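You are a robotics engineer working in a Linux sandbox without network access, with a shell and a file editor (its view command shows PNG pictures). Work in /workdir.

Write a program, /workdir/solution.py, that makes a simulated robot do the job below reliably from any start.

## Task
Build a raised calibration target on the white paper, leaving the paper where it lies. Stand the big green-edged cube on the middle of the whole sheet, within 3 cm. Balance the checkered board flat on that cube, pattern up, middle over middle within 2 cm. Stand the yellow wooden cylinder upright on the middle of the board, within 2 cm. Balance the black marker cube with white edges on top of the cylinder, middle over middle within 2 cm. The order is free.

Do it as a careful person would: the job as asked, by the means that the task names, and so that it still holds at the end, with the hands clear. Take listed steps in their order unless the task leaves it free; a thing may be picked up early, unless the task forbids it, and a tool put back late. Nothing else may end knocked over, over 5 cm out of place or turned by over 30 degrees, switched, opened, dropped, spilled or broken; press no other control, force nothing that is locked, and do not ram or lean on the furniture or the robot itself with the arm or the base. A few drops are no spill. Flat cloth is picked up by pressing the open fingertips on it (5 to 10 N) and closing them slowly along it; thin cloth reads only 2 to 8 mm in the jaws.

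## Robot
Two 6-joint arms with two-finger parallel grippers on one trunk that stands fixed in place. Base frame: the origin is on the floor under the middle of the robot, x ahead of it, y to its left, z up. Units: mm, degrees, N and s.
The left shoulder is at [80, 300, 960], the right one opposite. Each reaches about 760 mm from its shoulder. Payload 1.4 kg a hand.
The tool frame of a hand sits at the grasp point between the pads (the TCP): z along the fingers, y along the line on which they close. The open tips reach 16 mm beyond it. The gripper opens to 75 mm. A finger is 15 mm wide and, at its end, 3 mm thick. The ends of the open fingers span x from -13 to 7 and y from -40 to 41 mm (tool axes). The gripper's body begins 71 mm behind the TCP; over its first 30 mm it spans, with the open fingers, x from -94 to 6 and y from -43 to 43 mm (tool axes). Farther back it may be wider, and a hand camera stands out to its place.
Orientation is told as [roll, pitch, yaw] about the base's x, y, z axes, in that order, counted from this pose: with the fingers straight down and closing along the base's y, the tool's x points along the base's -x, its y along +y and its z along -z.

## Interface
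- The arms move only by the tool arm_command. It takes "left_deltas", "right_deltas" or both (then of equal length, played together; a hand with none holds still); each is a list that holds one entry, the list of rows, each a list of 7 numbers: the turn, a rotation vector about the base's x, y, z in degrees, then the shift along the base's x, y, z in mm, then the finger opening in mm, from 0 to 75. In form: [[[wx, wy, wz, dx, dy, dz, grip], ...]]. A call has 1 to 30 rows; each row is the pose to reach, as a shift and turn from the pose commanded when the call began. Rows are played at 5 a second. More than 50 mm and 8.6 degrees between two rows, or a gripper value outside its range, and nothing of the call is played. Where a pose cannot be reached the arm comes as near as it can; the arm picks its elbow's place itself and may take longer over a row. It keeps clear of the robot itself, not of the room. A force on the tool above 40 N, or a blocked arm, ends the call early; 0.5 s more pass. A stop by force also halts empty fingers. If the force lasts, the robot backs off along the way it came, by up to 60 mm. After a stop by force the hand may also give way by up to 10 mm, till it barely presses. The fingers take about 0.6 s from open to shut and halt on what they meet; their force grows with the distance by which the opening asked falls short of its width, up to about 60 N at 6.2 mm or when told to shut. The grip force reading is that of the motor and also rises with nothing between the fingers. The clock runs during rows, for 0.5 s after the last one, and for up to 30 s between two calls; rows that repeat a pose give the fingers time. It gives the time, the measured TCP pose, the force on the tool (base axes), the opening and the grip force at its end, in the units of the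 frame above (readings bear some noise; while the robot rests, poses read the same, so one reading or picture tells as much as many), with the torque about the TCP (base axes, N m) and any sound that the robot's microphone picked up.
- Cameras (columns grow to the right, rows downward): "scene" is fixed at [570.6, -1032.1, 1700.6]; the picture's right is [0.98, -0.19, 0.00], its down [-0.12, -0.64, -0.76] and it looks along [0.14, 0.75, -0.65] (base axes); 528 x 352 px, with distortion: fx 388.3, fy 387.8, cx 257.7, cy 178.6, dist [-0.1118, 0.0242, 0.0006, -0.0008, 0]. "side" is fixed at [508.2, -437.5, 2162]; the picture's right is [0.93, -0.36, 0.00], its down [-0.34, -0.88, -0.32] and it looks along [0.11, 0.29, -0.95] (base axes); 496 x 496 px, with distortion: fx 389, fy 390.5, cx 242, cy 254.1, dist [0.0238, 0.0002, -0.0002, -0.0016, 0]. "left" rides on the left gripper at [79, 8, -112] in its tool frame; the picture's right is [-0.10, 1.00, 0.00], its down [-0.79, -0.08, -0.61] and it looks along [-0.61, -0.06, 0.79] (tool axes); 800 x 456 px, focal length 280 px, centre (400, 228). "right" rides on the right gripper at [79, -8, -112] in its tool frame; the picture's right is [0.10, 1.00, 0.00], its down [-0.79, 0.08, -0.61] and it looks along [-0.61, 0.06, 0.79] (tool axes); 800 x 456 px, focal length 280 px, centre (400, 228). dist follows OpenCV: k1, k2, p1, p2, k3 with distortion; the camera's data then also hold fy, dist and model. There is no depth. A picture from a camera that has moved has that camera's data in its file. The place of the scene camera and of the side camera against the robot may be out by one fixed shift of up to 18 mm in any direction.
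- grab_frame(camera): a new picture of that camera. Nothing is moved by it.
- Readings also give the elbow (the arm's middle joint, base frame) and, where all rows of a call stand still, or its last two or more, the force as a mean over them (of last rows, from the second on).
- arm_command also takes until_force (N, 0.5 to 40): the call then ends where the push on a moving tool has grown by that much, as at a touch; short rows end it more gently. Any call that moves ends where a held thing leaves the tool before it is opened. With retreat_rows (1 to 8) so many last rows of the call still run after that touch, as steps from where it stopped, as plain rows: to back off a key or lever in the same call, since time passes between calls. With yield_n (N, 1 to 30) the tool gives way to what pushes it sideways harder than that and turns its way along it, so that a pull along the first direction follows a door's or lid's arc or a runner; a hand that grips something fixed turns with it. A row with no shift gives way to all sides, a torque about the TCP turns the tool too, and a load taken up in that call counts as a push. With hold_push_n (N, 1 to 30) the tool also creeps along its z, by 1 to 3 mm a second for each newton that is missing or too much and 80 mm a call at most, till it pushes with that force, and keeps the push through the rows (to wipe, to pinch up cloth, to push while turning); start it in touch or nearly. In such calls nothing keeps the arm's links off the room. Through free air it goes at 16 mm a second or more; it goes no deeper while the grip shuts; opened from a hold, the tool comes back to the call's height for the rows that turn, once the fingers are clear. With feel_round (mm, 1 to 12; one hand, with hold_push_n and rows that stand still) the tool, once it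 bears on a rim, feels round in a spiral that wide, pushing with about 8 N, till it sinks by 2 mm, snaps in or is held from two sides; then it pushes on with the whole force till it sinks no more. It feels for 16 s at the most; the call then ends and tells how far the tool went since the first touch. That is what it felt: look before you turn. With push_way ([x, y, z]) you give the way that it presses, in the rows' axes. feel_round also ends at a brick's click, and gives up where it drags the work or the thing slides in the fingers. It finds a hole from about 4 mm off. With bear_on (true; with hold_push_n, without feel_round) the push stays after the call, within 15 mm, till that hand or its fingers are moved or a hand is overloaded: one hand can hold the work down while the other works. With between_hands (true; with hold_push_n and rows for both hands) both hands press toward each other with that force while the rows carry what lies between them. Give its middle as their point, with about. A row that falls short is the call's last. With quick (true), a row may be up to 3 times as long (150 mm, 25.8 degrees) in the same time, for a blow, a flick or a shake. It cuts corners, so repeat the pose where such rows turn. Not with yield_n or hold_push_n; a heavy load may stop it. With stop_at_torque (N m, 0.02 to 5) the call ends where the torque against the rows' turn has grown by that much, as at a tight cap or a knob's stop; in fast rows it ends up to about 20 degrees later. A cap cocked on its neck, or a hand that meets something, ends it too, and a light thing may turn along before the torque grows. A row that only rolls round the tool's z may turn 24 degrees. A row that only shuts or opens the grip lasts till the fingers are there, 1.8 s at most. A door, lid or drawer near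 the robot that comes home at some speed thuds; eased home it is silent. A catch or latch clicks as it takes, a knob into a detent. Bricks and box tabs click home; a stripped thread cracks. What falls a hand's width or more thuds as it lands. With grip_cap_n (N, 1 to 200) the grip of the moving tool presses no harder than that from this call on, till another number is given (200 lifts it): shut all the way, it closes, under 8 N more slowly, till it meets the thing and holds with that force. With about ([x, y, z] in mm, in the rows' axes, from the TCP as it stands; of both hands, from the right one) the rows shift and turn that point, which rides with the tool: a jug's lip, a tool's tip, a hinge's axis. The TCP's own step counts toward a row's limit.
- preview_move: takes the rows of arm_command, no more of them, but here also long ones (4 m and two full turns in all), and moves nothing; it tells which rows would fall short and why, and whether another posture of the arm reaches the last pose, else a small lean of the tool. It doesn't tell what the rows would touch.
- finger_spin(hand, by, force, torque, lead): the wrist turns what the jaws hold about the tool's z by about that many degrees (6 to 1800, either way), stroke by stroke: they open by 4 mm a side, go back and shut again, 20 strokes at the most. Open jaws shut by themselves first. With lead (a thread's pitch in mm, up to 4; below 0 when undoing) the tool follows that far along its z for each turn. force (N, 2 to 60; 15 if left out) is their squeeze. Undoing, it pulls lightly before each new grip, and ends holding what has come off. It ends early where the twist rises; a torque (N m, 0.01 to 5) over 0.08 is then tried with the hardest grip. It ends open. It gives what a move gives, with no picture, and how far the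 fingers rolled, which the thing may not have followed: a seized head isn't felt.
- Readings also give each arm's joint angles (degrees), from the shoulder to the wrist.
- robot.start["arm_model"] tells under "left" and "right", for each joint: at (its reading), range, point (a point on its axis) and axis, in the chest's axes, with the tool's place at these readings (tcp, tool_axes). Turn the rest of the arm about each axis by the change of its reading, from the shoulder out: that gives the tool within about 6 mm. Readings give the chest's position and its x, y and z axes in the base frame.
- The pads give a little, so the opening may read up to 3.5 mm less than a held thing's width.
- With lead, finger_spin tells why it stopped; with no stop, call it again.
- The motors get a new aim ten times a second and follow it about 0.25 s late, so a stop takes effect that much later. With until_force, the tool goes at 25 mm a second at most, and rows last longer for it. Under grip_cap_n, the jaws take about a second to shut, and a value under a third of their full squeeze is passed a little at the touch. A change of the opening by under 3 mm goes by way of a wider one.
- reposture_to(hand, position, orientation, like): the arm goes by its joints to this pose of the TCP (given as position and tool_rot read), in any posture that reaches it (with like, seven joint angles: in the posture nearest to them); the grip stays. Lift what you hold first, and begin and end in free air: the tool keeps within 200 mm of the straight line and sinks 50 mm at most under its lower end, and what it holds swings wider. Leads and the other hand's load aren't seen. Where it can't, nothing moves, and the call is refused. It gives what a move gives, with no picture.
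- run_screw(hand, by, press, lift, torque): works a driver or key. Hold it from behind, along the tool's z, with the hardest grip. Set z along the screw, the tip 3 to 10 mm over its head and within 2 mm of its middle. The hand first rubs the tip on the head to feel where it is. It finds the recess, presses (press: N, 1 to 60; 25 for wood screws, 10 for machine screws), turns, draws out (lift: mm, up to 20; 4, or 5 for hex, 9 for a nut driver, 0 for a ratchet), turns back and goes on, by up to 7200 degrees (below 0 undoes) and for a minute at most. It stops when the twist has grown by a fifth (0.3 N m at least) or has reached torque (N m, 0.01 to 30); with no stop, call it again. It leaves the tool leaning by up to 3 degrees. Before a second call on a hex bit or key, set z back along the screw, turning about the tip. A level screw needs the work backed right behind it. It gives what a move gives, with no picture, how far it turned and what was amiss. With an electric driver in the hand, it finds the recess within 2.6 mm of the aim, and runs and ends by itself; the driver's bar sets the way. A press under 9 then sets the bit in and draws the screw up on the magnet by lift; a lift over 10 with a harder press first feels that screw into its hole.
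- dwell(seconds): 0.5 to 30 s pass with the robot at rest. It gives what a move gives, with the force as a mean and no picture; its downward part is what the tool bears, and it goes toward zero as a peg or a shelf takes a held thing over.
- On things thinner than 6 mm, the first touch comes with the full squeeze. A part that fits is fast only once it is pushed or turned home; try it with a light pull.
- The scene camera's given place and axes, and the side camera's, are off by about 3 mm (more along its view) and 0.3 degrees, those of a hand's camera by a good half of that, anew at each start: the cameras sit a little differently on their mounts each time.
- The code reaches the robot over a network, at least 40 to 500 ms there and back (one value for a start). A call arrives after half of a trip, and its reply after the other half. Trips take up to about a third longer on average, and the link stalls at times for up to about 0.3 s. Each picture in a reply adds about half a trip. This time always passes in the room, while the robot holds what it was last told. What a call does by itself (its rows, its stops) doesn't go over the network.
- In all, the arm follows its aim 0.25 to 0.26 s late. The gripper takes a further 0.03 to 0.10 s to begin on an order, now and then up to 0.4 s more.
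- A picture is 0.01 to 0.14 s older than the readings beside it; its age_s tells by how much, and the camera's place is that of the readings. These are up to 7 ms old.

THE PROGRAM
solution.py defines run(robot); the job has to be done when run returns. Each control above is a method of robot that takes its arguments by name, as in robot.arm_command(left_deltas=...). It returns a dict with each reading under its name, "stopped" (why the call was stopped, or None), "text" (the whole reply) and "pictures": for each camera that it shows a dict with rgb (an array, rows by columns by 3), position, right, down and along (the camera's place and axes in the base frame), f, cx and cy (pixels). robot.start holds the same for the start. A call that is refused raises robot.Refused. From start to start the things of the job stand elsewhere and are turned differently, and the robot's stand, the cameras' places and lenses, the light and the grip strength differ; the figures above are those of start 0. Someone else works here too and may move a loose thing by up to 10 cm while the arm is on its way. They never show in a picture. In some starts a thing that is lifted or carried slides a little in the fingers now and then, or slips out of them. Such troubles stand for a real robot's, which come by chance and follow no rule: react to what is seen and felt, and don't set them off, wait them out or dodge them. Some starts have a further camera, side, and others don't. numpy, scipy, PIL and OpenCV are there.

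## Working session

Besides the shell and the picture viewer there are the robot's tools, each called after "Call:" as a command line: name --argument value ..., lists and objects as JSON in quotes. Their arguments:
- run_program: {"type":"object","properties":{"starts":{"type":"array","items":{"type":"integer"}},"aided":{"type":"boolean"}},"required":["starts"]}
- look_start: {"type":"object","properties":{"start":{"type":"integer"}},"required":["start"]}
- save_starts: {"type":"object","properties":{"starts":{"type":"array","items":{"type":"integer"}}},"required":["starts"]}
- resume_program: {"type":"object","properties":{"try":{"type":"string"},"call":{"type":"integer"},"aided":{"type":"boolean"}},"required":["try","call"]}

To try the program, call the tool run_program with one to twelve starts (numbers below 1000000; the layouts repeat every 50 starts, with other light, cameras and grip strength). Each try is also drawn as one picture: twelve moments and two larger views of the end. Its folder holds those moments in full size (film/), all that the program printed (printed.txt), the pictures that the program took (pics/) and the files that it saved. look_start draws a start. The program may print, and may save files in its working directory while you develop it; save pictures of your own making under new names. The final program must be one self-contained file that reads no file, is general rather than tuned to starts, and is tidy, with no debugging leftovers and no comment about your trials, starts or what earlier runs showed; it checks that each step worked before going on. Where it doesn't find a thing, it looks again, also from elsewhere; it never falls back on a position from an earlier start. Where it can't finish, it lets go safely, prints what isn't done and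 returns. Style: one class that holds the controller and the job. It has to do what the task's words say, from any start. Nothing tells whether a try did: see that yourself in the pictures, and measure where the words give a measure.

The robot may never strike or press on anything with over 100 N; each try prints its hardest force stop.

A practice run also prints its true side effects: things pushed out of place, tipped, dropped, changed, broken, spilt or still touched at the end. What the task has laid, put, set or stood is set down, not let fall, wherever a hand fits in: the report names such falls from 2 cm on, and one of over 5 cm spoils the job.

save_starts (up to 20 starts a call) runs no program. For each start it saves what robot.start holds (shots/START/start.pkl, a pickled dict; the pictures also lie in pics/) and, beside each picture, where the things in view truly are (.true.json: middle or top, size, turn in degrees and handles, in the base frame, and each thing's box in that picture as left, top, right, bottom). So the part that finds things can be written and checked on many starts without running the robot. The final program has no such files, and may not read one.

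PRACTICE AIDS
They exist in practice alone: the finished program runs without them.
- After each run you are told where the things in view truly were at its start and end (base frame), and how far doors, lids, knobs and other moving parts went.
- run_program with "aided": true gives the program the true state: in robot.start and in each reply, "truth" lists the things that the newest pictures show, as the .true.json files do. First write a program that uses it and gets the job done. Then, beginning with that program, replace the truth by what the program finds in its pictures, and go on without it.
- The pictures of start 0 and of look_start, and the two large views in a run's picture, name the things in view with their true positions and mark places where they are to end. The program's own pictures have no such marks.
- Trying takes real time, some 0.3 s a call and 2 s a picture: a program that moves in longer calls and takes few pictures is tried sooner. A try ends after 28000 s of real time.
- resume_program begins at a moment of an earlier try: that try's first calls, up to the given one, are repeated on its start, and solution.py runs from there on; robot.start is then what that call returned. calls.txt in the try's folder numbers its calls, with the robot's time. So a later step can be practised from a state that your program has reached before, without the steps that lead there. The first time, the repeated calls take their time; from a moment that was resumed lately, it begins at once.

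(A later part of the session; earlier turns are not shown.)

```bash
cd /workdir/runs; cat 009_start7/printed.txt | cut -c1-220 | head -220
```

```text
[1 2s]    glide l miss [-1.5  0.5 -1.1 -0.   0.1  0. ] F [-4.  0. -2.] w 75.0 at [398. 303. 995.] el 71
[3 8s]    glide r miss [-0.6  0.2  1.7 -0.  -0.1 -0. ] F [-4. -1. -2.] w 75.1 at [ 399. -303.  994.] el 70
[5 15s]    travel l miss [-0.6  1.8  0.   0.2 -0.   0.5] F [-7.  0. -3.] w 75.0 at [466. 273. 984.] el 57
['stopped', 'text', 'taken', 'truth', 'pictures']
[6 15s] look0 l  gre[-2.8 -6.5  0. ] blu
[7 20s]    travel l miss [ 1.9 -1.5  0.1  0.  -0.2 -0.2] F [1. 1. 1.] w 75.0 at [ 532.  250. 1021.] el 44
[8 20s] look1 l  pap[-3.6 -7.   0.4] gre[-4.  -5.1 -0. ] mar[-4.  -5.6 -0. ] cyl[ -0.2 -11.9   0. ] blu
[9 24s]    travel l miss [-0.6 -1.2 -1.3  0.   0.3 -0.2] F [-2.  1. -0.] w 75.0 at [ 497.   89. 1021.] el 37
[10 24s] look2 l  pap[-4.9 -6.6  0.4] boa[-7.3 -8.6  0.1] gre[-4.  -4.8 -0. ] mar[-4.6 -5.1 -0. ] cyl[-3.1 -9.4 -0. ]
[11 28s]    travel l miss [ 0.7 -0.  -1.3 -0.   0.3  0.2] F [ 5. -2.  2.] w 75.0 at [439.  88. 981.] el 61
[12 28s] look3 l  pap[-5.5 -6.3  0.4] gre[-4.5 -4.7 -0. ] mar[-4.9 -5.  -0. ]
[13 34s]    travel l miss [ 0.  -0.3 -0.2  0.2  0.2 -0.2] F [2. 1. 2.] w 75.0 at [ 307.  504. 1033.] el 105
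[14 37s]    travel r miss [-0.5 -0.7  0.7 -0.2 -0.1 -0.7] F [-5. -1. -2.] w 75.1 at [ 466. -273.  984.] el 57
[15 37s] look4 r  pap boa[-10.5  -4.3   0.1] mar[-7.6 -3.  -0.1]
[16 40s]    travel r miss [ 2.4  0.7  0.5 -0.1 -0.2 -0.4] F [-3. -1. -2.] w 75.1 at [ 533. -250. 1021.] el 45
[17 40s] look5 r  pap[-8.7 -2.4  0.3] boa[-9.7 -3.4  0.1] mar[-8.4 -1.9 -0.1] blu[-8.1 -3.3 -0.1]
[18 44s]    travel r miss [-0.3 -0.2 -0.6 -0.  -0.1  0.1] F [-2. -3. -2.] w 75.1 at [ 498.  -90. 1021.] el 40
[19 44s] look6 r  pap[-9.3 -2.5  0.3] boa[-10.6  -3.1   0.2] gre[-8.9 -1.6  0. ] mar[-9.  -1.9 -0.1] blu[-8.4 -3.7 -0.1]
[20 47s]    travel r miss [-0.4 -1.1 -2.1 -0.   0.3 -0.3] F [5. 2. 2.] w 75.1 at [440. -88. 981.] el 63
[21 47s] look7 r  pap[-9.3 -2.6  0.3] boa[-10.7  -3.1   0.2] blu[-8.1 -3.9 -0.2]
[22 52s]    travel r miss [ 2.1 -1.2  0.8  0.1 -0.1  0.5] F [ 2. -2.  3.] w 75.1 at [ 301. -503. 1028.] el 104
[23 56s]    travel r miss [ 0.5 -1.8  0.3 -0.2 -0.3 -0.3] F [-6. -1. -3.] w 75.1 at [ 498. -248.  981.] el 60
[24 56s] look8 r  pap[-9.4 -2.6  0.3] boa[-11.   -3.1   0.2] mar[-9.1 -2.  -0.1] blu[-8.4 -3.8 -0.2] edge 468.8
[24 56s] PLAN green direct left ease 1.03 pitch 59 heading -29 offsets [inf inf inf inf] grip [ 0.  0. 13.]
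[25 60s]    travel r miss [-0.8 -0.1  0.1  0.1 -0.1  0.3] F [ 2. -2.  2.] w 75.1 at [ 302. -503. 1028.] el 105
[26 62s]    fingers l 75.0 75.0 0.0
[27 66s]    travel l miss [0.6 1.  0.2 0.2 0.2 0.6] F [-0.  0.  2.] w 75.0 at [504. 307. 933.] el 121
[28 66s] look9 l  pap[-9.  -3.1  0.4] gre[-8.3 -2.1 -0. ] mar[-8.6 -2.4 -0.1]
[29 69s]    glide l miss [-1.5  1.1 -2.6 -0.2  0.4  0. ] F [-4. -0.  1.] w 75.0 at [512. 302. 928.] el 120
[30 72s]    glide l miss [ 0.5 -1.4  0.1  0.2  0.1  0. ] F [-3. -0.  1.] w 75.0 at [550. 281. 903.] el 114
[31 72s] look10 l  gre[-8.3 -2.1 -0. ] mar[-8.6 -2.5 -0. ]
[32 75s]    fingers l 0 59.5 59.6
[33 78s]    glide l miss [-0.4  0.1 -2.3 -0.1 -0.1  0. ] F [-0. -0. -4.] w 59.5 at [552. 280. 935.] el 112
[34 82s]    travel l miss [ 0.3 -0.6 -0.4 -0.1 -0.4  0.2] F [-7.  2. -3.] w 59.5 at [711. 119. 933.] el 36
[35 82s] look11 l  pap[-8.8 -3.1  0.4] gre[-8.8 -2.6  1.1]t2/1 cyl[-7.  -5.9 -0.1] grip[ 2.1 -0.7 -1.9  1.  -2.3 -0.1]
[36 86s]    glide l miss [-0.9  1.1 -7.2  0.3  0.5  0.1] F [-8.  3. -2.] w 59.5 at [714. 118. 914.] el 40
[37 88s]    glide l miss [ 0.7 -0.6  3.8 -0.4 -0.5  0.2] F [-2.  1. -3.] w 59.5 at [714. 118. 914.] el 39
[38 90s]    glide l miss [-0.5  0.1  0.9 -0.1  0.3 -0.2] F [ 0. -0. -0.] w 59.5 at [714. 118. 914.] el 38
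[39 90s] look12 l  pap[-8.7 -3.1  0.4] gre[-9.4 -2.3  1.8]t1/3 cyl[-6.6 -6.6 -0.2] blu[-8.4 -4.4 -0.1] grip[-0.5  0.1 -0.6 -0.2 -1.8 -0.2]
[40 94s]    glide l miss [ 1.9  0.1  4.4 -0.1 -0.7  0.1] F [-17.   4.  -2.] w 59.5 at [715. 118. 902.] el 34
[41 96s]    unload l miss [ 2.7 -2.2  3.2 -0.4 -1.  -0.2] F [-7.  3.  0.] w 59.5 at [715. 118. 902.] el 35
[42 99s] TROUBLE time_s: 98.9
left_position: [726.9, 114.7, 914.3]
left_tool_rot: [3.5, -59.0, -34.3]
left_ft_force: [-0.5, -0.3, -0.5]
left_mean force: [-0.72, 0.24, 0.09]
left_ft_torque: [-0.05, -0.03, 0.02]
left_gripper_width: 60.1
left_grip_force: 14.7
left_joint angles: [12.7, 66.3, 0.0, 35.0, 20.9, 75.1, -11.3]
left_elbow: [317.8, 240.2, 1063.7]
left hand out of reach, approached as far as the arm can: row 1 (row 1: the arm is stretched; short by 0.0 mm and 3.0 degrees)
right_position: [307.7, -509.7, 1035.8]
right_tool_rot: [0.1, -35.0, -39.9]
right_ft_force: [1.8, -0.6, 0.2]
right_mean force: [1.67, -0.83, 0.85]
right_ft_torque: [0.03, 0.04, -0.02]
right_gripper_width: 75.1
right_grip_force: 0.0
right_joint angles: [-40.4, -10.2, 0.0, 105.2, 49.9, 89.6, -0.4]
right_elbow: [42.2, -282.4, 1221.7]
left joints allow a turn about the tool's z of: [100.0, -130.0]
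chest position: [-0.1, -0.1, 960.0]
chest axes: [[1.0, 0.0, 0.0], [0.0, 1.0, 0.0], [0.0, 0.0, 1.0]]
Setback: the left hand stopped (left hand out of reach, approached as far as the arm can).
[43 101s]    glide l miss [ -4.1  -0.5 -25.7  -0.1  -0.5  -0.1] F [-1.  1. -1.] w 74.7 at [719. 117. 926.] el 42
[44 104s]    travel l miss [ -3.5   1.1 -17.1  -0.2  -1.3  -0.1] F [-4.  1. -2.] w 74.7 at [715. 118. 933.] el 39
Setback: the green cube has left the fingers.
[45 108s]    glide l miss [ -9.9   0.5 -23.7   0.3   1.1   0. ] F [ 7. -2.  0.] w 74.7 at [690. 132. 962.] el 56
[46 111s]    travel l miss [ -8.3  -1.  -24.    0.3   0.4   0.1] F [ 0. -0. -2.] w 74.7 at [638. 180. 977.] el 54
[47 111s] look13 l  pap[-8.3 -2.4  0.4] gre[-8.9 -1.3  0.7] mar[-8.3 -1.9 -0.1] cyl[-6.4 -6.3 -0.2] edge 471.0
[47 111s] PLAN board pull right ease 1.04 pitch 33 heading 0 offsets [9.6 inf inf inf] grip 
[48 117s]    travel l miss [ -6.6  -1.9 -17.5  -0.1  -0.2  -0. ] F [2. 1. 1.] w 74.7 at [ 302.  505. 1032.] el 110
[49 122s]    travel r miss [ 2.7  0.7 -2.2  0.1 -0.2 -0.3] F [-10.  -3.  -3.] w 75.1 at [ 645. -252.  932.] el 36
[50 122s] look14 r  pap[-6.7 -2.5  0.3] boa[-8.8 -3.   0.2] cyl[-6.1 -3.9 -0.1] blu[-5.8 -3.6 -0.2]
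[51 125s]    glide r miss [-1.5 -2.1 -4.4 -0.   0.5 -0.2] F [9. 1. 2.] w 75.1 at [ 647. -252.  900.] el 47
[52 127s]    glide r miss [ 0.5 -0.   3.   0.  -0.3  0. ] F [-3. -1. -2.] w 75.1 at [ 647. -252.  900.] el 46
[53 130s]    glide r miss [-0.6 -0.  -3.3 -0.2  0.1 -0.1] F [5. 1. 1.] w 75.1 at [ 647. -252.  882.] el 51
[54 132s]    glide r miss [-1.  -1.6 -1.8 -0.1  0.1 -0.1] F [-1. -1. -0.] w 75.1 at [ 647. -252.  882.] el 51
[55 134s]    glide r miss [ 0.7  1.   1.3  0.3 -0.2 -0.1] F [-9. -1. -0.] w 75.1 at [ 647. -252.  882.] el 50
[56 138s]    glide r miss [ 5.4 -0.6  2.1  0.3 -1.  -0.1] F [7. 0. 1.] w 75.1 at [ 548. -252.  882.] el 92
[57 140s]    glide r miss [ 3.7 -0.1  3.1 -0.2 -1.2 -0.3] F [ 6.  0. -0.] w 75.1 at [ 548. -252.  882.] el 93
[58 142s]    glide r miss [ 2.3 -1.9  2.4 -0.1 -0.7 -0.3] F [-3.  0.  0.] w 75.1 at [ 548. -252.  882.] el 93
[59 144s]    glide r miss [ 2.4 -0.2  2.2 -0.1 -0.7 -0.1] F [-2. -0.  1.] w 75.1 at [ 548. -252.  882.] el 93
[60 146s]    glide r miss [-1.8 -0.8 -1.5  0.   0.5 -0. ] F [-6. -1. -0.] w 75.1 at [ 554. -252.  884.] el 91
[61 149s]    glide r miss [-3.5 -0.3 -3.7 -0.2  1.1  0.4] F [-1. -1. -2.] w 75.1 at [ 554. -252.  932.] el 83
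[62 152s]    travel r miss [ 0.2 -0.8 -0.1 -0.  -0.  -0.1] F [-7. -1. -3.] w 75.1 at [ 476. -250.  984.] el 53
[63 152s] look15 r  boa[-10.9  -2.9   0. ] mar[-9.1 -1.7 -0.1] edge 469.7
[63 152s] PLAN board direct left ease 0.91 pitch 82 heading -89 offsets [10.2  inf  inf  inf] grip [-59. -39.   0.]
[64 157s]    travel r miss [ 0.1 -0.1 -0.3 -0.1  0.1 -0.1] F [2. 0. 1.] w 75.1 at [ 301. -504. 1027.] el 105
[65 158s]    fingers l 52.0 51.6 0.0
[67 167s]    travel l miss [ -9.3   1.  -23.6   0.6   0.7   0.2] F [-2.  2.  1.] w 51.6 at [ 451. -135.  936.] el 110
[68 167s] look16 l  boa[-11.5  -2.8   0.1] edge 469.5
[69 170s]    glide l miss [ -7.9  -3.5 -13.3  -0.4  -0.4  -0.8] F [-2.  3.  3.] w 51.6 at [ 450. -144.  875.] el 105
Setback: the left hand is held up.
[70 173s]    glide l miss [ -4.4   4.  -12.   -0.3  -0.3  -0. ] F [ 3. -1. -3.] w 51.6 at [ 443. -148.  922.] el 109
[71 180s]    travel l miss [ -7.7  -1.5 -20.1  -0.1   0.2  -0. ] F [ 6. -2.  3.] w 51.6 at [ 588.  145. 1021.] el 57
[72 180s] look17 l  pap[-9.  -2.   0.4] gre[-9.7 -0.8  0.6] mar[-9.2 -1.3 -0.1] cyl[-7.7 -3.6 -0.1] blu
[72 180s] PLAN board direct left ease 0.91 pitch 83 heading -89 offsets [9.8 inf inf inf] grip [-59. -39.   0.]
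[73 182s]    fingers l 52.0 51.6 0.0
[74 188s]    travel l miss [ -7.6  -1.7 -19.5   0.1   0.4   0.1] F [0. 1. 3.] w 51.6 at [ 450. -134.  936.] el 109
[75 188s] look18 l  boa[-11.5  -2.6   0.1] edge 469.0
[76 192s]    glide l miss [ -7.7  -3.7 -14.8  -0.4  -0.6  -0.8] F [-2.  2.  2.] w 51.6 at [ 450. -144.  875.] el 105
Setback: the left hand is held up.
[77 195s]    glide l miss [ -4.6   3.2 -12.1  -0.2  -0.2  -0. ] F [ 2. -2. -3.] w 51.6 at [ 443. -148.  920.] el 108
[79 203s]    travel l miss [ -8.1  -2.7 -20.   -0.1   0.6  -0.2] F [ 6. -2.  2.] w 51.6 at [624. 135. 977.] el 68
[80 203s] look19 l  pap[-9.2 -1.6  0.4] gre[-9.7 -0.5  0.5] mar[-9.3 -1.  -0.1] cyl[-7.5 -3.3 -0.1] blu[-7.2 -3.2 -0.1]
[80 203s] PLAN board direct left ease 0.78 pitch 69 heading -59 offsets [9.6 inf inf inf] grip [-59. -39.   0.]
[81 205s]    fingers l 52.0 51.6 0.1
[82 210s]    travel l miss [ -8.3  -0.3 -20.5   0.1   0.1   0. ] F [ 2. -3. -2.] w 51.6 at [ 422. -145.  951.] el 114
[83 210s] look20 l  boa[-11.5  -2.5   0.1] edge 468.0
[84 214s]    glide l miss [ -1.9  -1.9 -13.3  -0.2  -0.4  -0.2] F [-3.  2.  2.] w 51.6 at [ 427. -153.  887.] el 112
[85 216s]    glide l miss [ 0.5 -0.9 -7.1 -1.  -0.3 -0. ] F [ 0. -1. -2.] w 51.6 at [ 427. -153.  887.] el 112
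[86 218s]    glide l miss [ 2.3  0.3 -3.5 -1.  -0.8  0.7] F [ 1. -2. -3.] w 51.6 at [ 427. -153.  887.] el 112
[87 220s]    glide l miss [ 1.7  0.2 -4.  -0.6 -0.8  0.4] F [-0. -2. -3.] w 51.6 at [ 427. -153.  887.] el 112
[88 223s]    glide l miss [ -4.1  -4.5 -10.2  -0.7  -0.3  -0.3] F [-2.  4.  3.] w 51.6 at [ 450. -194.  869.] el 97
[89 225s]    glide l miss [-1.9 -2.3 -9.1 -0.7 -0.5  0.1] F [ 2. -4. -2.] w 51.6 at [ 450. -194.  869.] el 97
[90 227s]    glide l miss [-0.2  0.1 -5.9 -0.6 -0.7  0.2] F [ 2. -2. -3.] w 51.6 at [ 450. -194.  869.] el 98
[91 229s]    glide l miss [ 1.3  0.2 -4.1 -1.1 -0.6 -0.2] F [ 1. -1. -2.] w 51.6 at [ 450. -194.  869.] el 97
[92 232s]    fingers l 0 17.5 60.1
[93 236s]    glide l miss [-0.7  0.9 -6.6 -0.9 -0.6  0.2] F [ 3. -4. -4.] w 17.5 at [ 457. -201.  935.] el 98
[94 241s]    travel l miss [ -8.6   0.6 -19.9  -0.1   0.2  -0.2] F [-3.  2. -1.] w 17.5 at [659.  83. 960.] el 52
[95 241s] look21 l  pap[-9.3 -1.6  0.4] gre[-9.8 -0.5  0.5] grip[0. 0. 0. 0. 0. 0.]
[96 247s]    travel r miss [ 0.2 -0.8 -1.9 -0.2  0.2 -0.1] F [-3. -4. -4.] w 75.1 at [ 410.   31. 1126.] el 51
[97 247s] look22 r  boa[-11.3  -2.7   3.9] blu[-7.1 -3.4 -0.2] grip[ 4.7  3.   7.9 -0.8  1.1  0.1]
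[98 250s]    glide l miss [-4.8  2.8 -8.  -0.2 -0.7  0.3] F [-2.  2.  1.] w 17.5 at [654.  77. 937.] el 52
[99 253s]    glide l miss [-4.3  2.9 -7.9 -0.7 -1.2  0.5] F [-7.  6.  2.] w 17.5 at [654.  77. 937.] el 52
[100 255s]    glide l miss [-3.2  1.7 -5.7 -1.6 -1.7  0. ] F [ 6. -3. -5.] w 17.5 at [654.  77. 937.] el 52
[101 257s]    glide l miss [-3.3  1.3 -7.3 -0.2 -1.  -0.4] F [-1.  1. -1.] w 17.5 at [654.  77. 937.] el 52
[102 257s] look23 l  pap[-9.1 -0.7  0.4] gre[-9.8 -0.6  0.5] grip[0. 0. 0. 0. 0. 0.]
[103 261s]    travel r miss [-1.1 -0.1 -2.5 -0.3 -0.1 -0.2] F [-6. -2. -3.] w 75.1 at [ 524.   10. 1077.] el 46
[104 261s] look24 r  boa[-10.   -3.8   1.6]t0/1 mar[-8.9 -1.1 -0.1] grip[-1.6 -2.2  0.5  0.2  0.1 -0.1] edge 470.3
[105 264s]    glide l miss [-4.1  1.4 -8.1 -0.7 -1.1  0. ] F [ 6. -2. -4.] w 17.5 at [653.  78. 939.] el 53
[106 266s]    glide l miss [-4.3  1.9 -7.6 -0.9 -0.9  0. ] F [ 0.  2. -2.] w 17.5 at [653.  78. 939.] el 54
[107 268s]    glide l miss [-3.8  1.8 -9.2  0.1 -0.4  0.1] F [-6.  6.  1.] w 17.5 at [653.  78. 939.] el 53
[108 270s]    glide l miss [-3.7  2.3 -8.3 -0.7 -1.2  0.1] F [-0.  0. -2.] w 17.5 at [653.  78. 939.] el 53
[109 270s] look25 l  pap[-8.9 -1.8  0.5] gre[-8.4 -1.7  0.5] grip[0. 0. 0. 0. 0. 0.]
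[110 274s]    travel r miss [-0.  -1.8 -2.3 -0.1  0.1  0. ] F [4. 4. 4.] w 75.1 at [ 415.   32. 1117.] el 55
[111 274s] look26 r  boa[-12.2  -1.    3.4]t1/2 blu[-7.  -3.6 -0.2] grip[ 4.3  2.3 -0.5 -0.   0.4 -0.3]
[112 277s]    glide l miss [-3.7  2.8 -7.7 -0.8 -0.8  0.2] F [-8.  4.  1.] w 17.5 at [655.  75. 937.] el 52
[113 279s]    glide l miss [-3.7  2.1 -7.4 -0.1 -0.7  0.1] F [-5.  4.  0.] w 17.5 at [655.  75. 937.] el 52
[114 281s]    glide l miss [-2.9  2.6 -7.9 -0.4 -0.7  0. ] F [-5.  4. -0.] w 17.5 at [655.  75. 937.] el 52
[115 284s]    glide l miss [-3.4  0.5 -7.2 -1.  -1.3 -0.2] F [-1.  1. -2.] w 17.5 at [655.  75. 937.] el 51
[116 284s] look27 l  pap[-8.7 -0.8  0.5] gre[-8.3 -1.6  0.5] grip[0. 0. 0. 0. 0. 0.]
[117 287s]    travel r miss [ 0.  -0.8 -0.6 -0.1 -0.1 -0.3] F [-6. -4. -4.] w 75.1 at [ 524.    9. 1078.] el 45
[118 287s] look28 r  boa[-9.6 -3.4  1.1]t1/2 mar[-8.8 -1.2 -0.1] grip[-2.8 -2.6  0.5  0.  -0.1  0.2] edge 470.2
[119 290s]    glide l miss [-3.   1.3 -8.3 -0.8 -0.9 -0.2] F [ 5. -4. -4.] w 17.5 at [653.  77. 940.] el 53
[120 292s]    glide l miss [-4.5  3.1 -8.2 -0.2 -0.6  0.3] F [-3.  2. -2.] w 17.5 at [653.  77. 940.] el 53
[121 294s]    glide l miss [-4.1  2.2 -9.6 -0.3 -0.3  0.2] F [-6.  4. -0.] w 17.5 at [653.  77. 940.] el 53
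[122 297s]    glide l miss [-3.6  2.7 -9.8  0.  -0.1  0.2] F [-7.  5.  0.] w 17.5 at [653.  77. 940.] el 53
[123 299s]    glide l miss [-2.5  2.9  0.6 -0.5 -1.2  0.3] F [-5.  4.  3.] w 17.5 at [653.  77. 928.] el 52
[124 302s]    unload l miss [-2.9 -0.6 -0.5 -1.  -2.   0. ] F [-6.  6.  5.] w 17.5 at [653.  77. 928.] el 51
[125 306s]    fingers l 52.0 51.7 0.1
[126 310s]    glide l miss [ -5.1   0.8 -15.6  -0.   -0.6  -0.3] F [ 6. -4. -1.] w 51.7 at [598.  49. 929.] el 66
[127 310s] look29 l  pap[-8.7 -0.9  0.5] gre[-8.3 -3.6  0.4]
[129 319s]    travel l miss [ -8.6  -0.5 -19.3  -0.2  -0.1  -0.1] F [-8.  0. -2.] w 51.7 at [ 604.  216. 1041.] el 54
[130 319s] look30 l  pap[-9.9 -2.5  0.6] boa[-10.5  -3.9   0.5] gre[-9.5 -4.9  0.4] mar[-9.8 -2.3 -0.1] edge 468.5
[130 319s] PLAN cylinder relay right ease 1.04 pitch 63 heading 23 offsets [9.8 2.2 inf inf] grip [ 0.  0. 20.]
[131 325s]    travel l miss [ -5.7  -0.9 -19.1  -0.1  -0.1  -0.1] F [2. 2. 2.] w 51.7 at [ 302.  505. 1034.] el 110
[132 326s]    fingers r 75.0 75.1 0.1
[133 330s]    travel r miss [ 0.9 -0.9 -2.4 -0.1  0.   0.1] F [ 1. -0.  2.] w 75.1 at [679. -78. 941.] el 67
[134 330s] look31 r  pap[-9.8 -2.8  0.6] gre[-9.8 -5.   0.5] cyl[-8.7 -4.9 -0.1] blu[-8.7 -5.4 -0.3]
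[135 332s]    glide r miss [-1.8  0.  -3.   0.   0.3 -0. ] F [-8. -3. -0.] w 75.1 at [687. -74. 937.] el 65
[136 336s]    glide r miss [ 0.5 -1.1 -1.8  0.1 -0.1  0. ] F [-10.  -4.   0.] w 75.1 at [728. -56. 915.] el 38
[137 336s] look32 r  gre[-9.8 -4.8  0.5] cyl[-8.6 -4.4 -0.1]
[138 339s]    fingers r 0 34.4 59.7
[139 342s]    glide r miss [-0.3 -0.7 -0.   0.  -0.2 -0.1] F [-14.  -6.  -2.] w 34.4 at [727. -59. 943.] el 28
[140 344s]    travel l miss [ -6.5  -2.5 -18.9  -0.8   0.5   0.2] F [-3. -1. -2.] w 51.7 at [ 301.  505. 1034.] el 109
[141 348s]    travel r miss [ 0.7  0.1  0.4 -0.1  0.1 -0.2] F [ 8.  4. -0.] w 34.4 at [608. -85. 943.] el 89
[142 348s] look33 r  pap[-9.7 -2.5  0.6] gre[-9.9 -4.5  0.5] cyl[-6.5 -3.   0.6]t1/1 blu[-8.4 -5.5 -0.3] grip[-11.4  -0.3   0.3   0.   -2.1  -0. ]
[143 352s]    glide r miss [-0.9 -0.9 -2.3 -0.1 -0.   0.1] F [1. 0. 2.] w 34.4 at [603. -85. 913.] el 93
[144 354s]    glide r miss [-0.8 -1.1 -2.5 -0.1  0.1  0.1] F [-5. -3.  0.] w 34.4 at [603. -85. 913.] el 93
[145 356s]    glide r miss [ 0.1  0.7 -0.5 -0.1 -0.2 -0.3] F [-5. -3. -1.] w 34.4 at [603. -85. 913.] el 92
[146 356s] look34 r  pap[-9.7 -2.5  0.5] gre[-9.9 -4.5  0.5] cyl[-7.1 -2.2 -0.5]t0/1 blu[-8.3 -5.7 -0.3] grip[ 0.1  0.  -0.1  0.1  0.6 -0.1]
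[147 359s]    glide r miss [ 1.  -1.4  0.7 -0.4  0.1 -0.3] F [-1. -1.  2.] w 34.4 at [603. -85. 902.] el 94
[148 362s]    unload r miss [ 0.6  1.1  1.4  0.1 -0.3  0.2] F [4. 2. 0.] w 34.4 at [603. -85. 902.] el 94
[149 364s]    fingers r 75.0 74.8 0.1
[150 367s]    glide r miss [ 0.9  0.1  0.7  0.2  0.  -0.2] F [ 4.  2. -0.] w 74.8 at [548. -84. 926.] el 106
[151 367s] look35 r  pap[-10.1  -2.5   0.6] gre[-10.3  -4.4   0.5] cyl[-6.3 -2.9 -0. ] blu[-8.6 -5.9 -0.3]
[151 367s] PLAN cylinder direct left ease 1.04 pitch 63 heading 0 offsets [10.4  1.8  inf  inf] grip [ 0.  0. 20.]
[152 374s]    travel r miss [-0.5 -1.7 -0.1  0.   0.2  0.3] F [ 3. -2.  2.] w 74.8 at [ 298. -505. 1029.] el 104
[153 375s]    fingers l 75.0 75.0 0.0
[154 381s]    travel l miss [ -9.2  -1.  -15.8  -0.1   0.   -0.3] F [2. 0. 2.] w 75.0 at [556. -84. 941.] el 66
[155 381s] look36 l  pap[-10.4  -2.4   0.6] gre[-10.6  -4.1   0.5] cyl[-6.  -3.1 -0.1] blu[-8.7 -5.6 -0.2]
[156 384s]    glide l miss [ -4.5   2.4 -23.7   0.7   0.5   0.4] F [-3.  4.  1.] w 75.0 at [565. -84. 937.] el 62
Setback: the left hand is held up.
[157 389s]    travel l miss [ -8.   -0.7 -21.1   0.3   0.1   0. ] F [ 7. -1.  2.] w 75.0 at [ 629.  159. 1016.] el 57
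[158 389s] look37 l  pap[-9.1 -2.2  0.6] boa[-9.8 -3.2  0.5] gre[-9.3 -3.8  0.5] cyl[-7.1 -4.4 -0. ] blu
[158 389s] PLAN cylinder direct left ease 1.05 pitch 63 heading 0 offsets [10.5  1.7  inf  inf] grip [ 0.  0. 20.]
[159 391s]    fingers l 75.0 75.0 0.1
[160 394s]    travel l miss [ -8.8  -2.7 -18.3  -0.1   0.3  -0.3] F [0. 0. 1.] w 75.0 at [554. -84. 941.] el 66
[161 394s] look38 l  pap[-9.3 -2.3  0.6] gre[-9.6 -3.8  0.5] cyl[-6.9 -4.2 -0.1] blu[-7.5 -5.5 -0.2]
[162 398s]    glide l miss [ -6.1   4.2 -19.3   0.6   0.4   0.3] F [-4.  5. -1.] w 75.0 at [563. -84. 937.] el 64
Setback: the left hand is held up.
[163 402s]    travel l miss [ -8.3  -0.7 -18.8   0.2   0.1  -0.1] F [ 5. -0.  3.] w 75.0 at [ 540.  212. 1102.] el 53
[164 402s] look39 l  pap[-9.  -2.3  0.6] boa[-9.8 -3.1  0.4] mar[-8.8 -2.  -0.1] cyl[-7.3 -4.3 -0.1] edge 468.9
[164 402s] PLAN cylinder direct left ease 1.05 pitch 63 heading 0 offsets [10.6  1.7  inf  inf] grip [ 0.  0. 20.]
[165 404s]    fingers l 75.0 75.0 0.1
[166 409s]    travel l miss [-10.4  -1.9 -20.9   0.    0.4  -0.4] F [-4.  5.  2.] w 75.0 at [554. -84. 941.] el 67
[167 409s] look40 l  pap[-9.1 -2.3  0.6] gre[-9.5 -3.7  0.5] cyl[-7.1 -4.2 -0.1] blu[-7.2 -5.5 -0.2]
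[168 413s]    glide l miss [ -4.3   3.1 -19.    0.5   0.5   0.4] F [-6.  6. -1.] w 75.0 at [563. -84. 937.] el 63
Setback: the left hand is held up.
[169 417s]    travel l miss [ -7.3  -2.  -19.4   0.1   0.1  -0.1] F [ 5. -3.  1.] w 75.0 at [ 567.  113. 1041.] el 69
[170 417s] look41 l  pap[-9.2 -2.1  0.6] boa[-9.7 -3.2  0.4] gre[-9.5 -3.5  0.6] mar[-9.  -2.  -0.1] cyl[-7.3 -4.1 -0.1] blu[-7.1 -5.4 -0.2]
[170 417s] PLAN cylinder direct left ease 1.05 pitch 63 heading 0 offsets [10.7  1.3  inf  inf] grip [ 0.  0. 20.]
[171 419s]    fingers l 75.0 75.0 0.2
[172 422s]    travel l miss [ -7.9  -1.9 -17.7  -0.4  -0.   -0.2] F [-1.  1.  2.] w 75.0 at [554. -84. 941.] el 66
[173 422s] look42 l  pap[-9.2 -2.2  0.6] gre[-9.6 -3.5  0.6] cyl[-7.2 -4.  -0.2] blu[-7.1 -5.5 -0.2]
[174 426s]    glide l miss [ -5.    2.9 -20.1   0.4   0.4   0.1] F [-5.  6. -1.] w 75.0 at [563. -84. 937.] el 63
Setback: the left hand is held up.
[175 430s]    travel l miss [ -7.8   0.1 -20.6   0.1   0.2  -0. ] F [ 8. -0.  2.] w 75.0 at [ 630.  159. 1016.] el 57
[176 430s] look43 l  pap[-9.1 -2.1  0.6] boa[-9.6 -3.2  0.4] gre[-9.5 -3.4  0.6] cyl[-7.4 -4.1 -0.1] blu
[176 430s] PLAN cylinder direct left ease 1.05 pitch 63 heading 0 offsets [10.8  1.3  inf  inf] grip [ 0.  0. 20.]
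[177 432s]    fingers l 75.0 75.0 0.0
[178 436s]    travel l miss [ -8.9  -2.  -17.6  -0.4   0.2  -0.2] F [-0. -0.  2.] w 75.0 at [554. -84. 941.] el 66
[179 436s] look44 l  pap[-9.2 -2.2  0.6] gre[-9.6 -3.4  0.6] cyl[-7.3 -4.  -0.2] blu[-7.2 -5.4 -0.1]
[180 439s]    glide l miss [ -5.3   2.8 -21.2   0.6   0.4   0.2] F [-6.  5. -1.] w 75.0 at [563. -84. 937.] el 63
Setback: the left hand is held up.
[181 444s]    travel l miss [ -7.7   0.3 -19.6   0.2   0.3   0. ] F [11. -3.  4.] w 75.0 at [ 623.  136. 1016.] el 60
[182 444s] look45 l  pap[-9.1 -2.1  0.6] boa[-9.6 -3.2  0.4] gre[-9.6 -3.3  0.6] cyl[-7.4 -4.1 -0.2] blu[-7.1 -5.4 -0.2]
```

```bash
cd /workdir/runs; cat /workdir/solution.py | head -60; cut -c1-260 010_start7/printed.txt | head -60; grep -h "stopped\|left the tool" 009_start2/printed.txt | head
```

```text
import numpy as np
def run(robot):
    def show(r): print({k:r[k] for k in r if k.startswith('left') and ('pos' in k or 'rot' in k or 'joint a' in k or 'reach' in k or 'width' in k)}, r['stopped'])
    show(robot.start)
    def pv(row):
        r=robot.preview_move(left_deltas=[[row]]); print(row, r['text'][:400].replace('\n',' | '))
    pv([0,0,0,0,0,0,0]); pv([0,0,0,0,0,0,58])
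    for dx in (3,6,10,15,25): pv([0,0,0,dx,0,0,0])
    for dz in (10,20,30): pv([0,0,0,0,0,dz,0])
    show(robot.arm_command(left_deltas=[[[0,0,0,0,0,0,0]]*2]))
    pv([0,0,0,0,0,0,0])
    show(robot.arm_command(left_deltas=[[[0,0,0,0,0,0,58],[0,0,0,0,0,0,64],[0,0,0,0,0,0,75]]]))
    show(robot.arm_command(left_deltas=[[[0,0,0,0,0,0,75]]*2]))
    show(robot.arm_command(left_deltas=[[[0,0,0,-20,10,20,75],[0,0,0,-40,20,40,75],[0,0,0,-60,30,60,75],[0,0,0,-60,30,60,75]]]))
    for k in range(8):
        r=robot.arm_command(left_deltas=[[[0,0,0,4,-1,0,75],[0,0,0,8,-2,0,75],[0,0,0,8,-2,0,75],[0,0,0,8,-2,0,75]]]); show(r)
    show(robot.arm_command(left_deltas=[[[0,0,0,-32,8,0,75],[0,0,0,-64,16,0,75],[0,0,0,-64,16,0,75]]]))
{'left_position': [725.9, 113.9, 913.4], 'left_tool_rot': [3.3, -58.7, -34.2], 'left_gripper_width': 59.3, 'left_joint angles': [12.8, 66.3, 0.0, 35.0, 21.1, 75.0, -11.3]} None
[0, 0, 0, 0, 0, 0, 0] every row is in reach
[0, 0, 0, 0, 0, 0, 58] every row is in reach
[0, 0, 0, 3, 0, 0, 0] every row is in reach
[0, 0, 0, 6, 0, 0, 0] every row is in reach
[0, 0, 0, 10, 0, 0, 0] every row is in reach
[0, 0, 0, 15, 0, 0, 0] left hand would fall short: row 1 (row 1: the arm is stretched; short by 5.0 mm and 0.0 degrees; no clear posture reaches the last pose from here; it does with the tool turned by [-1.0, -25.0, 17.0] degrees about the base axes)
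[0, 0, 0, 25, 0, 0, 0] left hand would fall short: row 1 (row 1: the arm is stretched; short by 15.0 mm and 0.0 degrees; no clear posture reaches the last pose from here; it does with the tool turned by [-1.0, -25.0, 17.0] degrees about the base axes)
[0, 0, 0, 0, 0, 10, 0] every row is in reach
[0, 0, 0, 0, 0, 20, 0] every row is in reach
[0, 0, 0, 0, 0, 30, 0] every row is in reach
{'left_position': [725.9, 114.0, 913.4], 'left_tool_rot': [3.3, -58.7, -34.2], 'left_gripper_width': 59.3, 'left_joint angles': [12.7, 66.3, 0.0, 34.9, 21.2, 75.0, -11.3]} None
[0, 0, 0, 0, 0, 0, 0] every row is in reach
{'left_position': [727.0, 114.8, 914.4], 'left_tool_rot': [3.5, -58.9, -34.2], 'left_gripper_width': 60.1, 'left_joint angles': [12.7, 66.3, 0.0, 34.9, 21.0, 75.1, -11.3], 'left hand out of reach, approached as far as the arm can': 'row 1 (row 1: the arm is st
{'left_position': [727.3, 115.2, 914.6], 'left_tool_rot': [3.7, -59.0, -34.3], 'left_gripper_width': 75.1, 'left_joint angles': [12.7, 66.3, 0.0, 34.9, 20.9, 75.2, -11.3]} None
{'left_position': [660.3, 143.7, 950.8], 'left_tool_rot': [2.9, -58.3, -33.4], 'left_gripper_width': 75.1, 'left_joint angles': [11.2, 41.8, 0.0, 71.3, 10.1, 74.0, -12.0]} None
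{'left_position': [667.9, 141.7, 965.3], 'left_tool_rot': [4.2, -59.9, -34.6], 'left_gripper_width': 75.1, 'left_joint angles': [11.2, 42.2, 0.0, 68.6, 10.6, 74.0, -12.0]} None
{'left_position': [675.1, 140.8, 960.7], 'left_tool_rot': [3.8, -59.4, -34.2], 'left_gripper_width': 75.1, 'left_joint angles': [11.2, 44.6, 0.0, 65.0, 12.3, 74.0, -12.0]} None
{'left_position': [683.4, 138.5, 961.7], 'left_tool_rot': [3.9, -59.5, -34.4], 'left_gripper_width': 75.1, 'left_joint angles': [11.2, 46.9, 0.0, 60.8, 14.0, 74.0, -12.0]} None
{'left_position': [691.3, 136.2, 961.4], 'left_tool_rot': [3.9, -59.6, -34.4], 'left_gripper_width': 75.1, 'left_joint angles': [11.3, 49.4, 0.0, 56.5, 15.8, 74.0, -12.0]} None
{'left_position': [699.4, 134.6, 961.3], 'left_tool_rot': [3.9, -59.6, -34.5], 'left_gripper_width': 75.1, 'left_joint angles': [11.3, 52.2, 0.0, 51.4, 18.1, 74.0, -12.0]} None
{'left_position': [707.5, 131.9, 962.0], 'left_tool_rot': [4.0, -59.6, -34.5], 'left_gripper_width': 75.1, 'left_joint angles': [11.4, 55.4, 0.0, 45.5, 20.8, 74.0, -11.9]} None
{'left_position': [715.9, 130.0, 963.4], 'left_tool_rot': [4.0, -59.7, -34.6], 'left_gripper_width': 75.1, 'left_joint angles': [11.4, 59.4, 0.0, 37.7, 24.5, 74.0, -11.9]} None
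{'left_position': [724.0, 129.0, 961.2], 'left_tool_rot': [3.8, -59.4, -34.4], 'left_gripper_width': 75.1, 'left_joint angles': [11.3, 65.2, 0.0, 26.7, 30.0, 74.0, -12.0]} None
{'left_position': [662.5, 143.5, 958.8], 'left_tool_rot': [3.7, -59.3, -34.1], 'left_gripper_width': 75.1, 'left_joint angles': [11.1, 41.3, 0.0, 71.0, 9.7, 74.0, -12.0]} None
['stopped', 'text', 'taken', 'truth', 'pictures']
stopped in row 15 (right hand): the held thing left the tool; the commanded pose is now the measured one
Setback: the right hand stopped (stopped in row 15 (right hand): the held thing left the tool; the commanded pose is now the measured one).
```

```bash
cd /workdir/runs; grep -n -B9 -A6 "no free way" 009_start5/printed.txt | cut -c1-200; grep -c . 009_start*/printed.txt; grep -h "Setback" 009_start[125]/printed.txt | sort | uniq -c; ls 009_start2 | grep -v look
```

```text
84-[81 164s] look23 r  pap[ 6.8 -0.2  0.5] boa[ 7.3 -0.6 -0.1] gre[ 6.9 -0.6  0.4] mar[ 6.4 -0.3 -0. ] cyl[ 8.  -0.6  0.1] grip[ 1.4 -0.8  1.2 -0.   0.1  0. ]
85-[82 166s]    glide l miss [-0.   0.8  0.9 -0.1 -0.1  0.1] F [-3.  5.  1.] w 17.8 at [523. -69. 929.] el 74
86-[83 168s]    unload l miss [ 0.  -0.5  0.6 -0.  -0.   0.1] F [-1.  3.  2.] w 17.8 at [523. -69. 929.] el 74
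87-[84 170s]    fingers l 52.0 51.5 0.1
88-[85 173s]    glide l miss [ 0.1  0.2 -2.1  0.3  0.1 -0.3] F [ 2. -3. -2.] w 51.5 at [465. -83. 929.] el 81
89-[86 173s] look24 l  pap[ 6.8 -0.2  0.5] gre[6.9 0.5 0.4] cyl[ 8.1 -0.6  0. ]
90-[87 176s]    travel r miss [ 0.5  0.2  1.   0.  -0.2  0. ] F [-3. -3. -2.] w 75.0 at [ 547.  -29. 1001.] el 46
91-[88 176s] look25 r  pap[ 7.1 -0.5  0.5] boa[ 6.4 -1.3  0.4] cyl[ 8.4 -1.   0. ]
92-[88 176s] PLAN cylinder direct right ease 0.76 pitch 63 heading 7 offsets [ 4.  1. inf inf] grip [-7.2  0.  15.5]
93:Setback: no free way for the left hand.
94-[89 179s]    glide l miss [-0.3  1.  -2.5 -0.2  0.2  0.3] F [ 2. -4. -2.] w 51.5 at [436. -89. 958.] el 84
95-[90 181s]    glide r miss [ 1.   0.4 -2.8  0.   0.3  0.1] F [5. 2. 1.] w 75.0 at [ 510.  -37. 1048.] el 48
96-[91 184s]    travel r miss [-0.1 -1.1 -1.6 -0.2  0.3 -0.1] F [-0.  1.  1.] w 75.0 at [ 557.  -54. 1001.] el 35
97-[92 184s] look26 r  pap[ 6.8 -0.4  0.6] boa[ 6.8 -1.3  0.3] gre[7.  0.1 0.4] mar[ 6.4 -0.3 -0. ] edge 336.5
98-[92 184s] PLAN cylinder direct right ease 0.76 pitch 63 heading 15 offsets [3.8 0.6 inf inf] grip [-7.2  0.  15.5]
99-[94 192s]    travel l miss [-1.5  0.2 -2.4 -0.3  0.4  0.1] F [-1. -2. -3.] w 51.5 at [ 316.  505. 1033.] el 105
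009_start1/printed.txt:257
009_start2/printed.txt:297
009_start5/printed.txt:306
009_start7/printed.txt:274
      1 Setback: no free way for the left hand.
      8 Setback: the cylinder is not where it was.
     12 Setback: the green cube cannot be set down as it is held.
      1 Setback: the green cube is not where it was.
      6 Setback: the marker cube cannot be set down as it is held.
      1 Setback: the right hand stopped (stopped in row 15 (right hand): the held thing left the tool; the commanded pose is now the measured one).
calls.txt
film
film.png
moves.pkl
pics
printed.txt
solution.py
```

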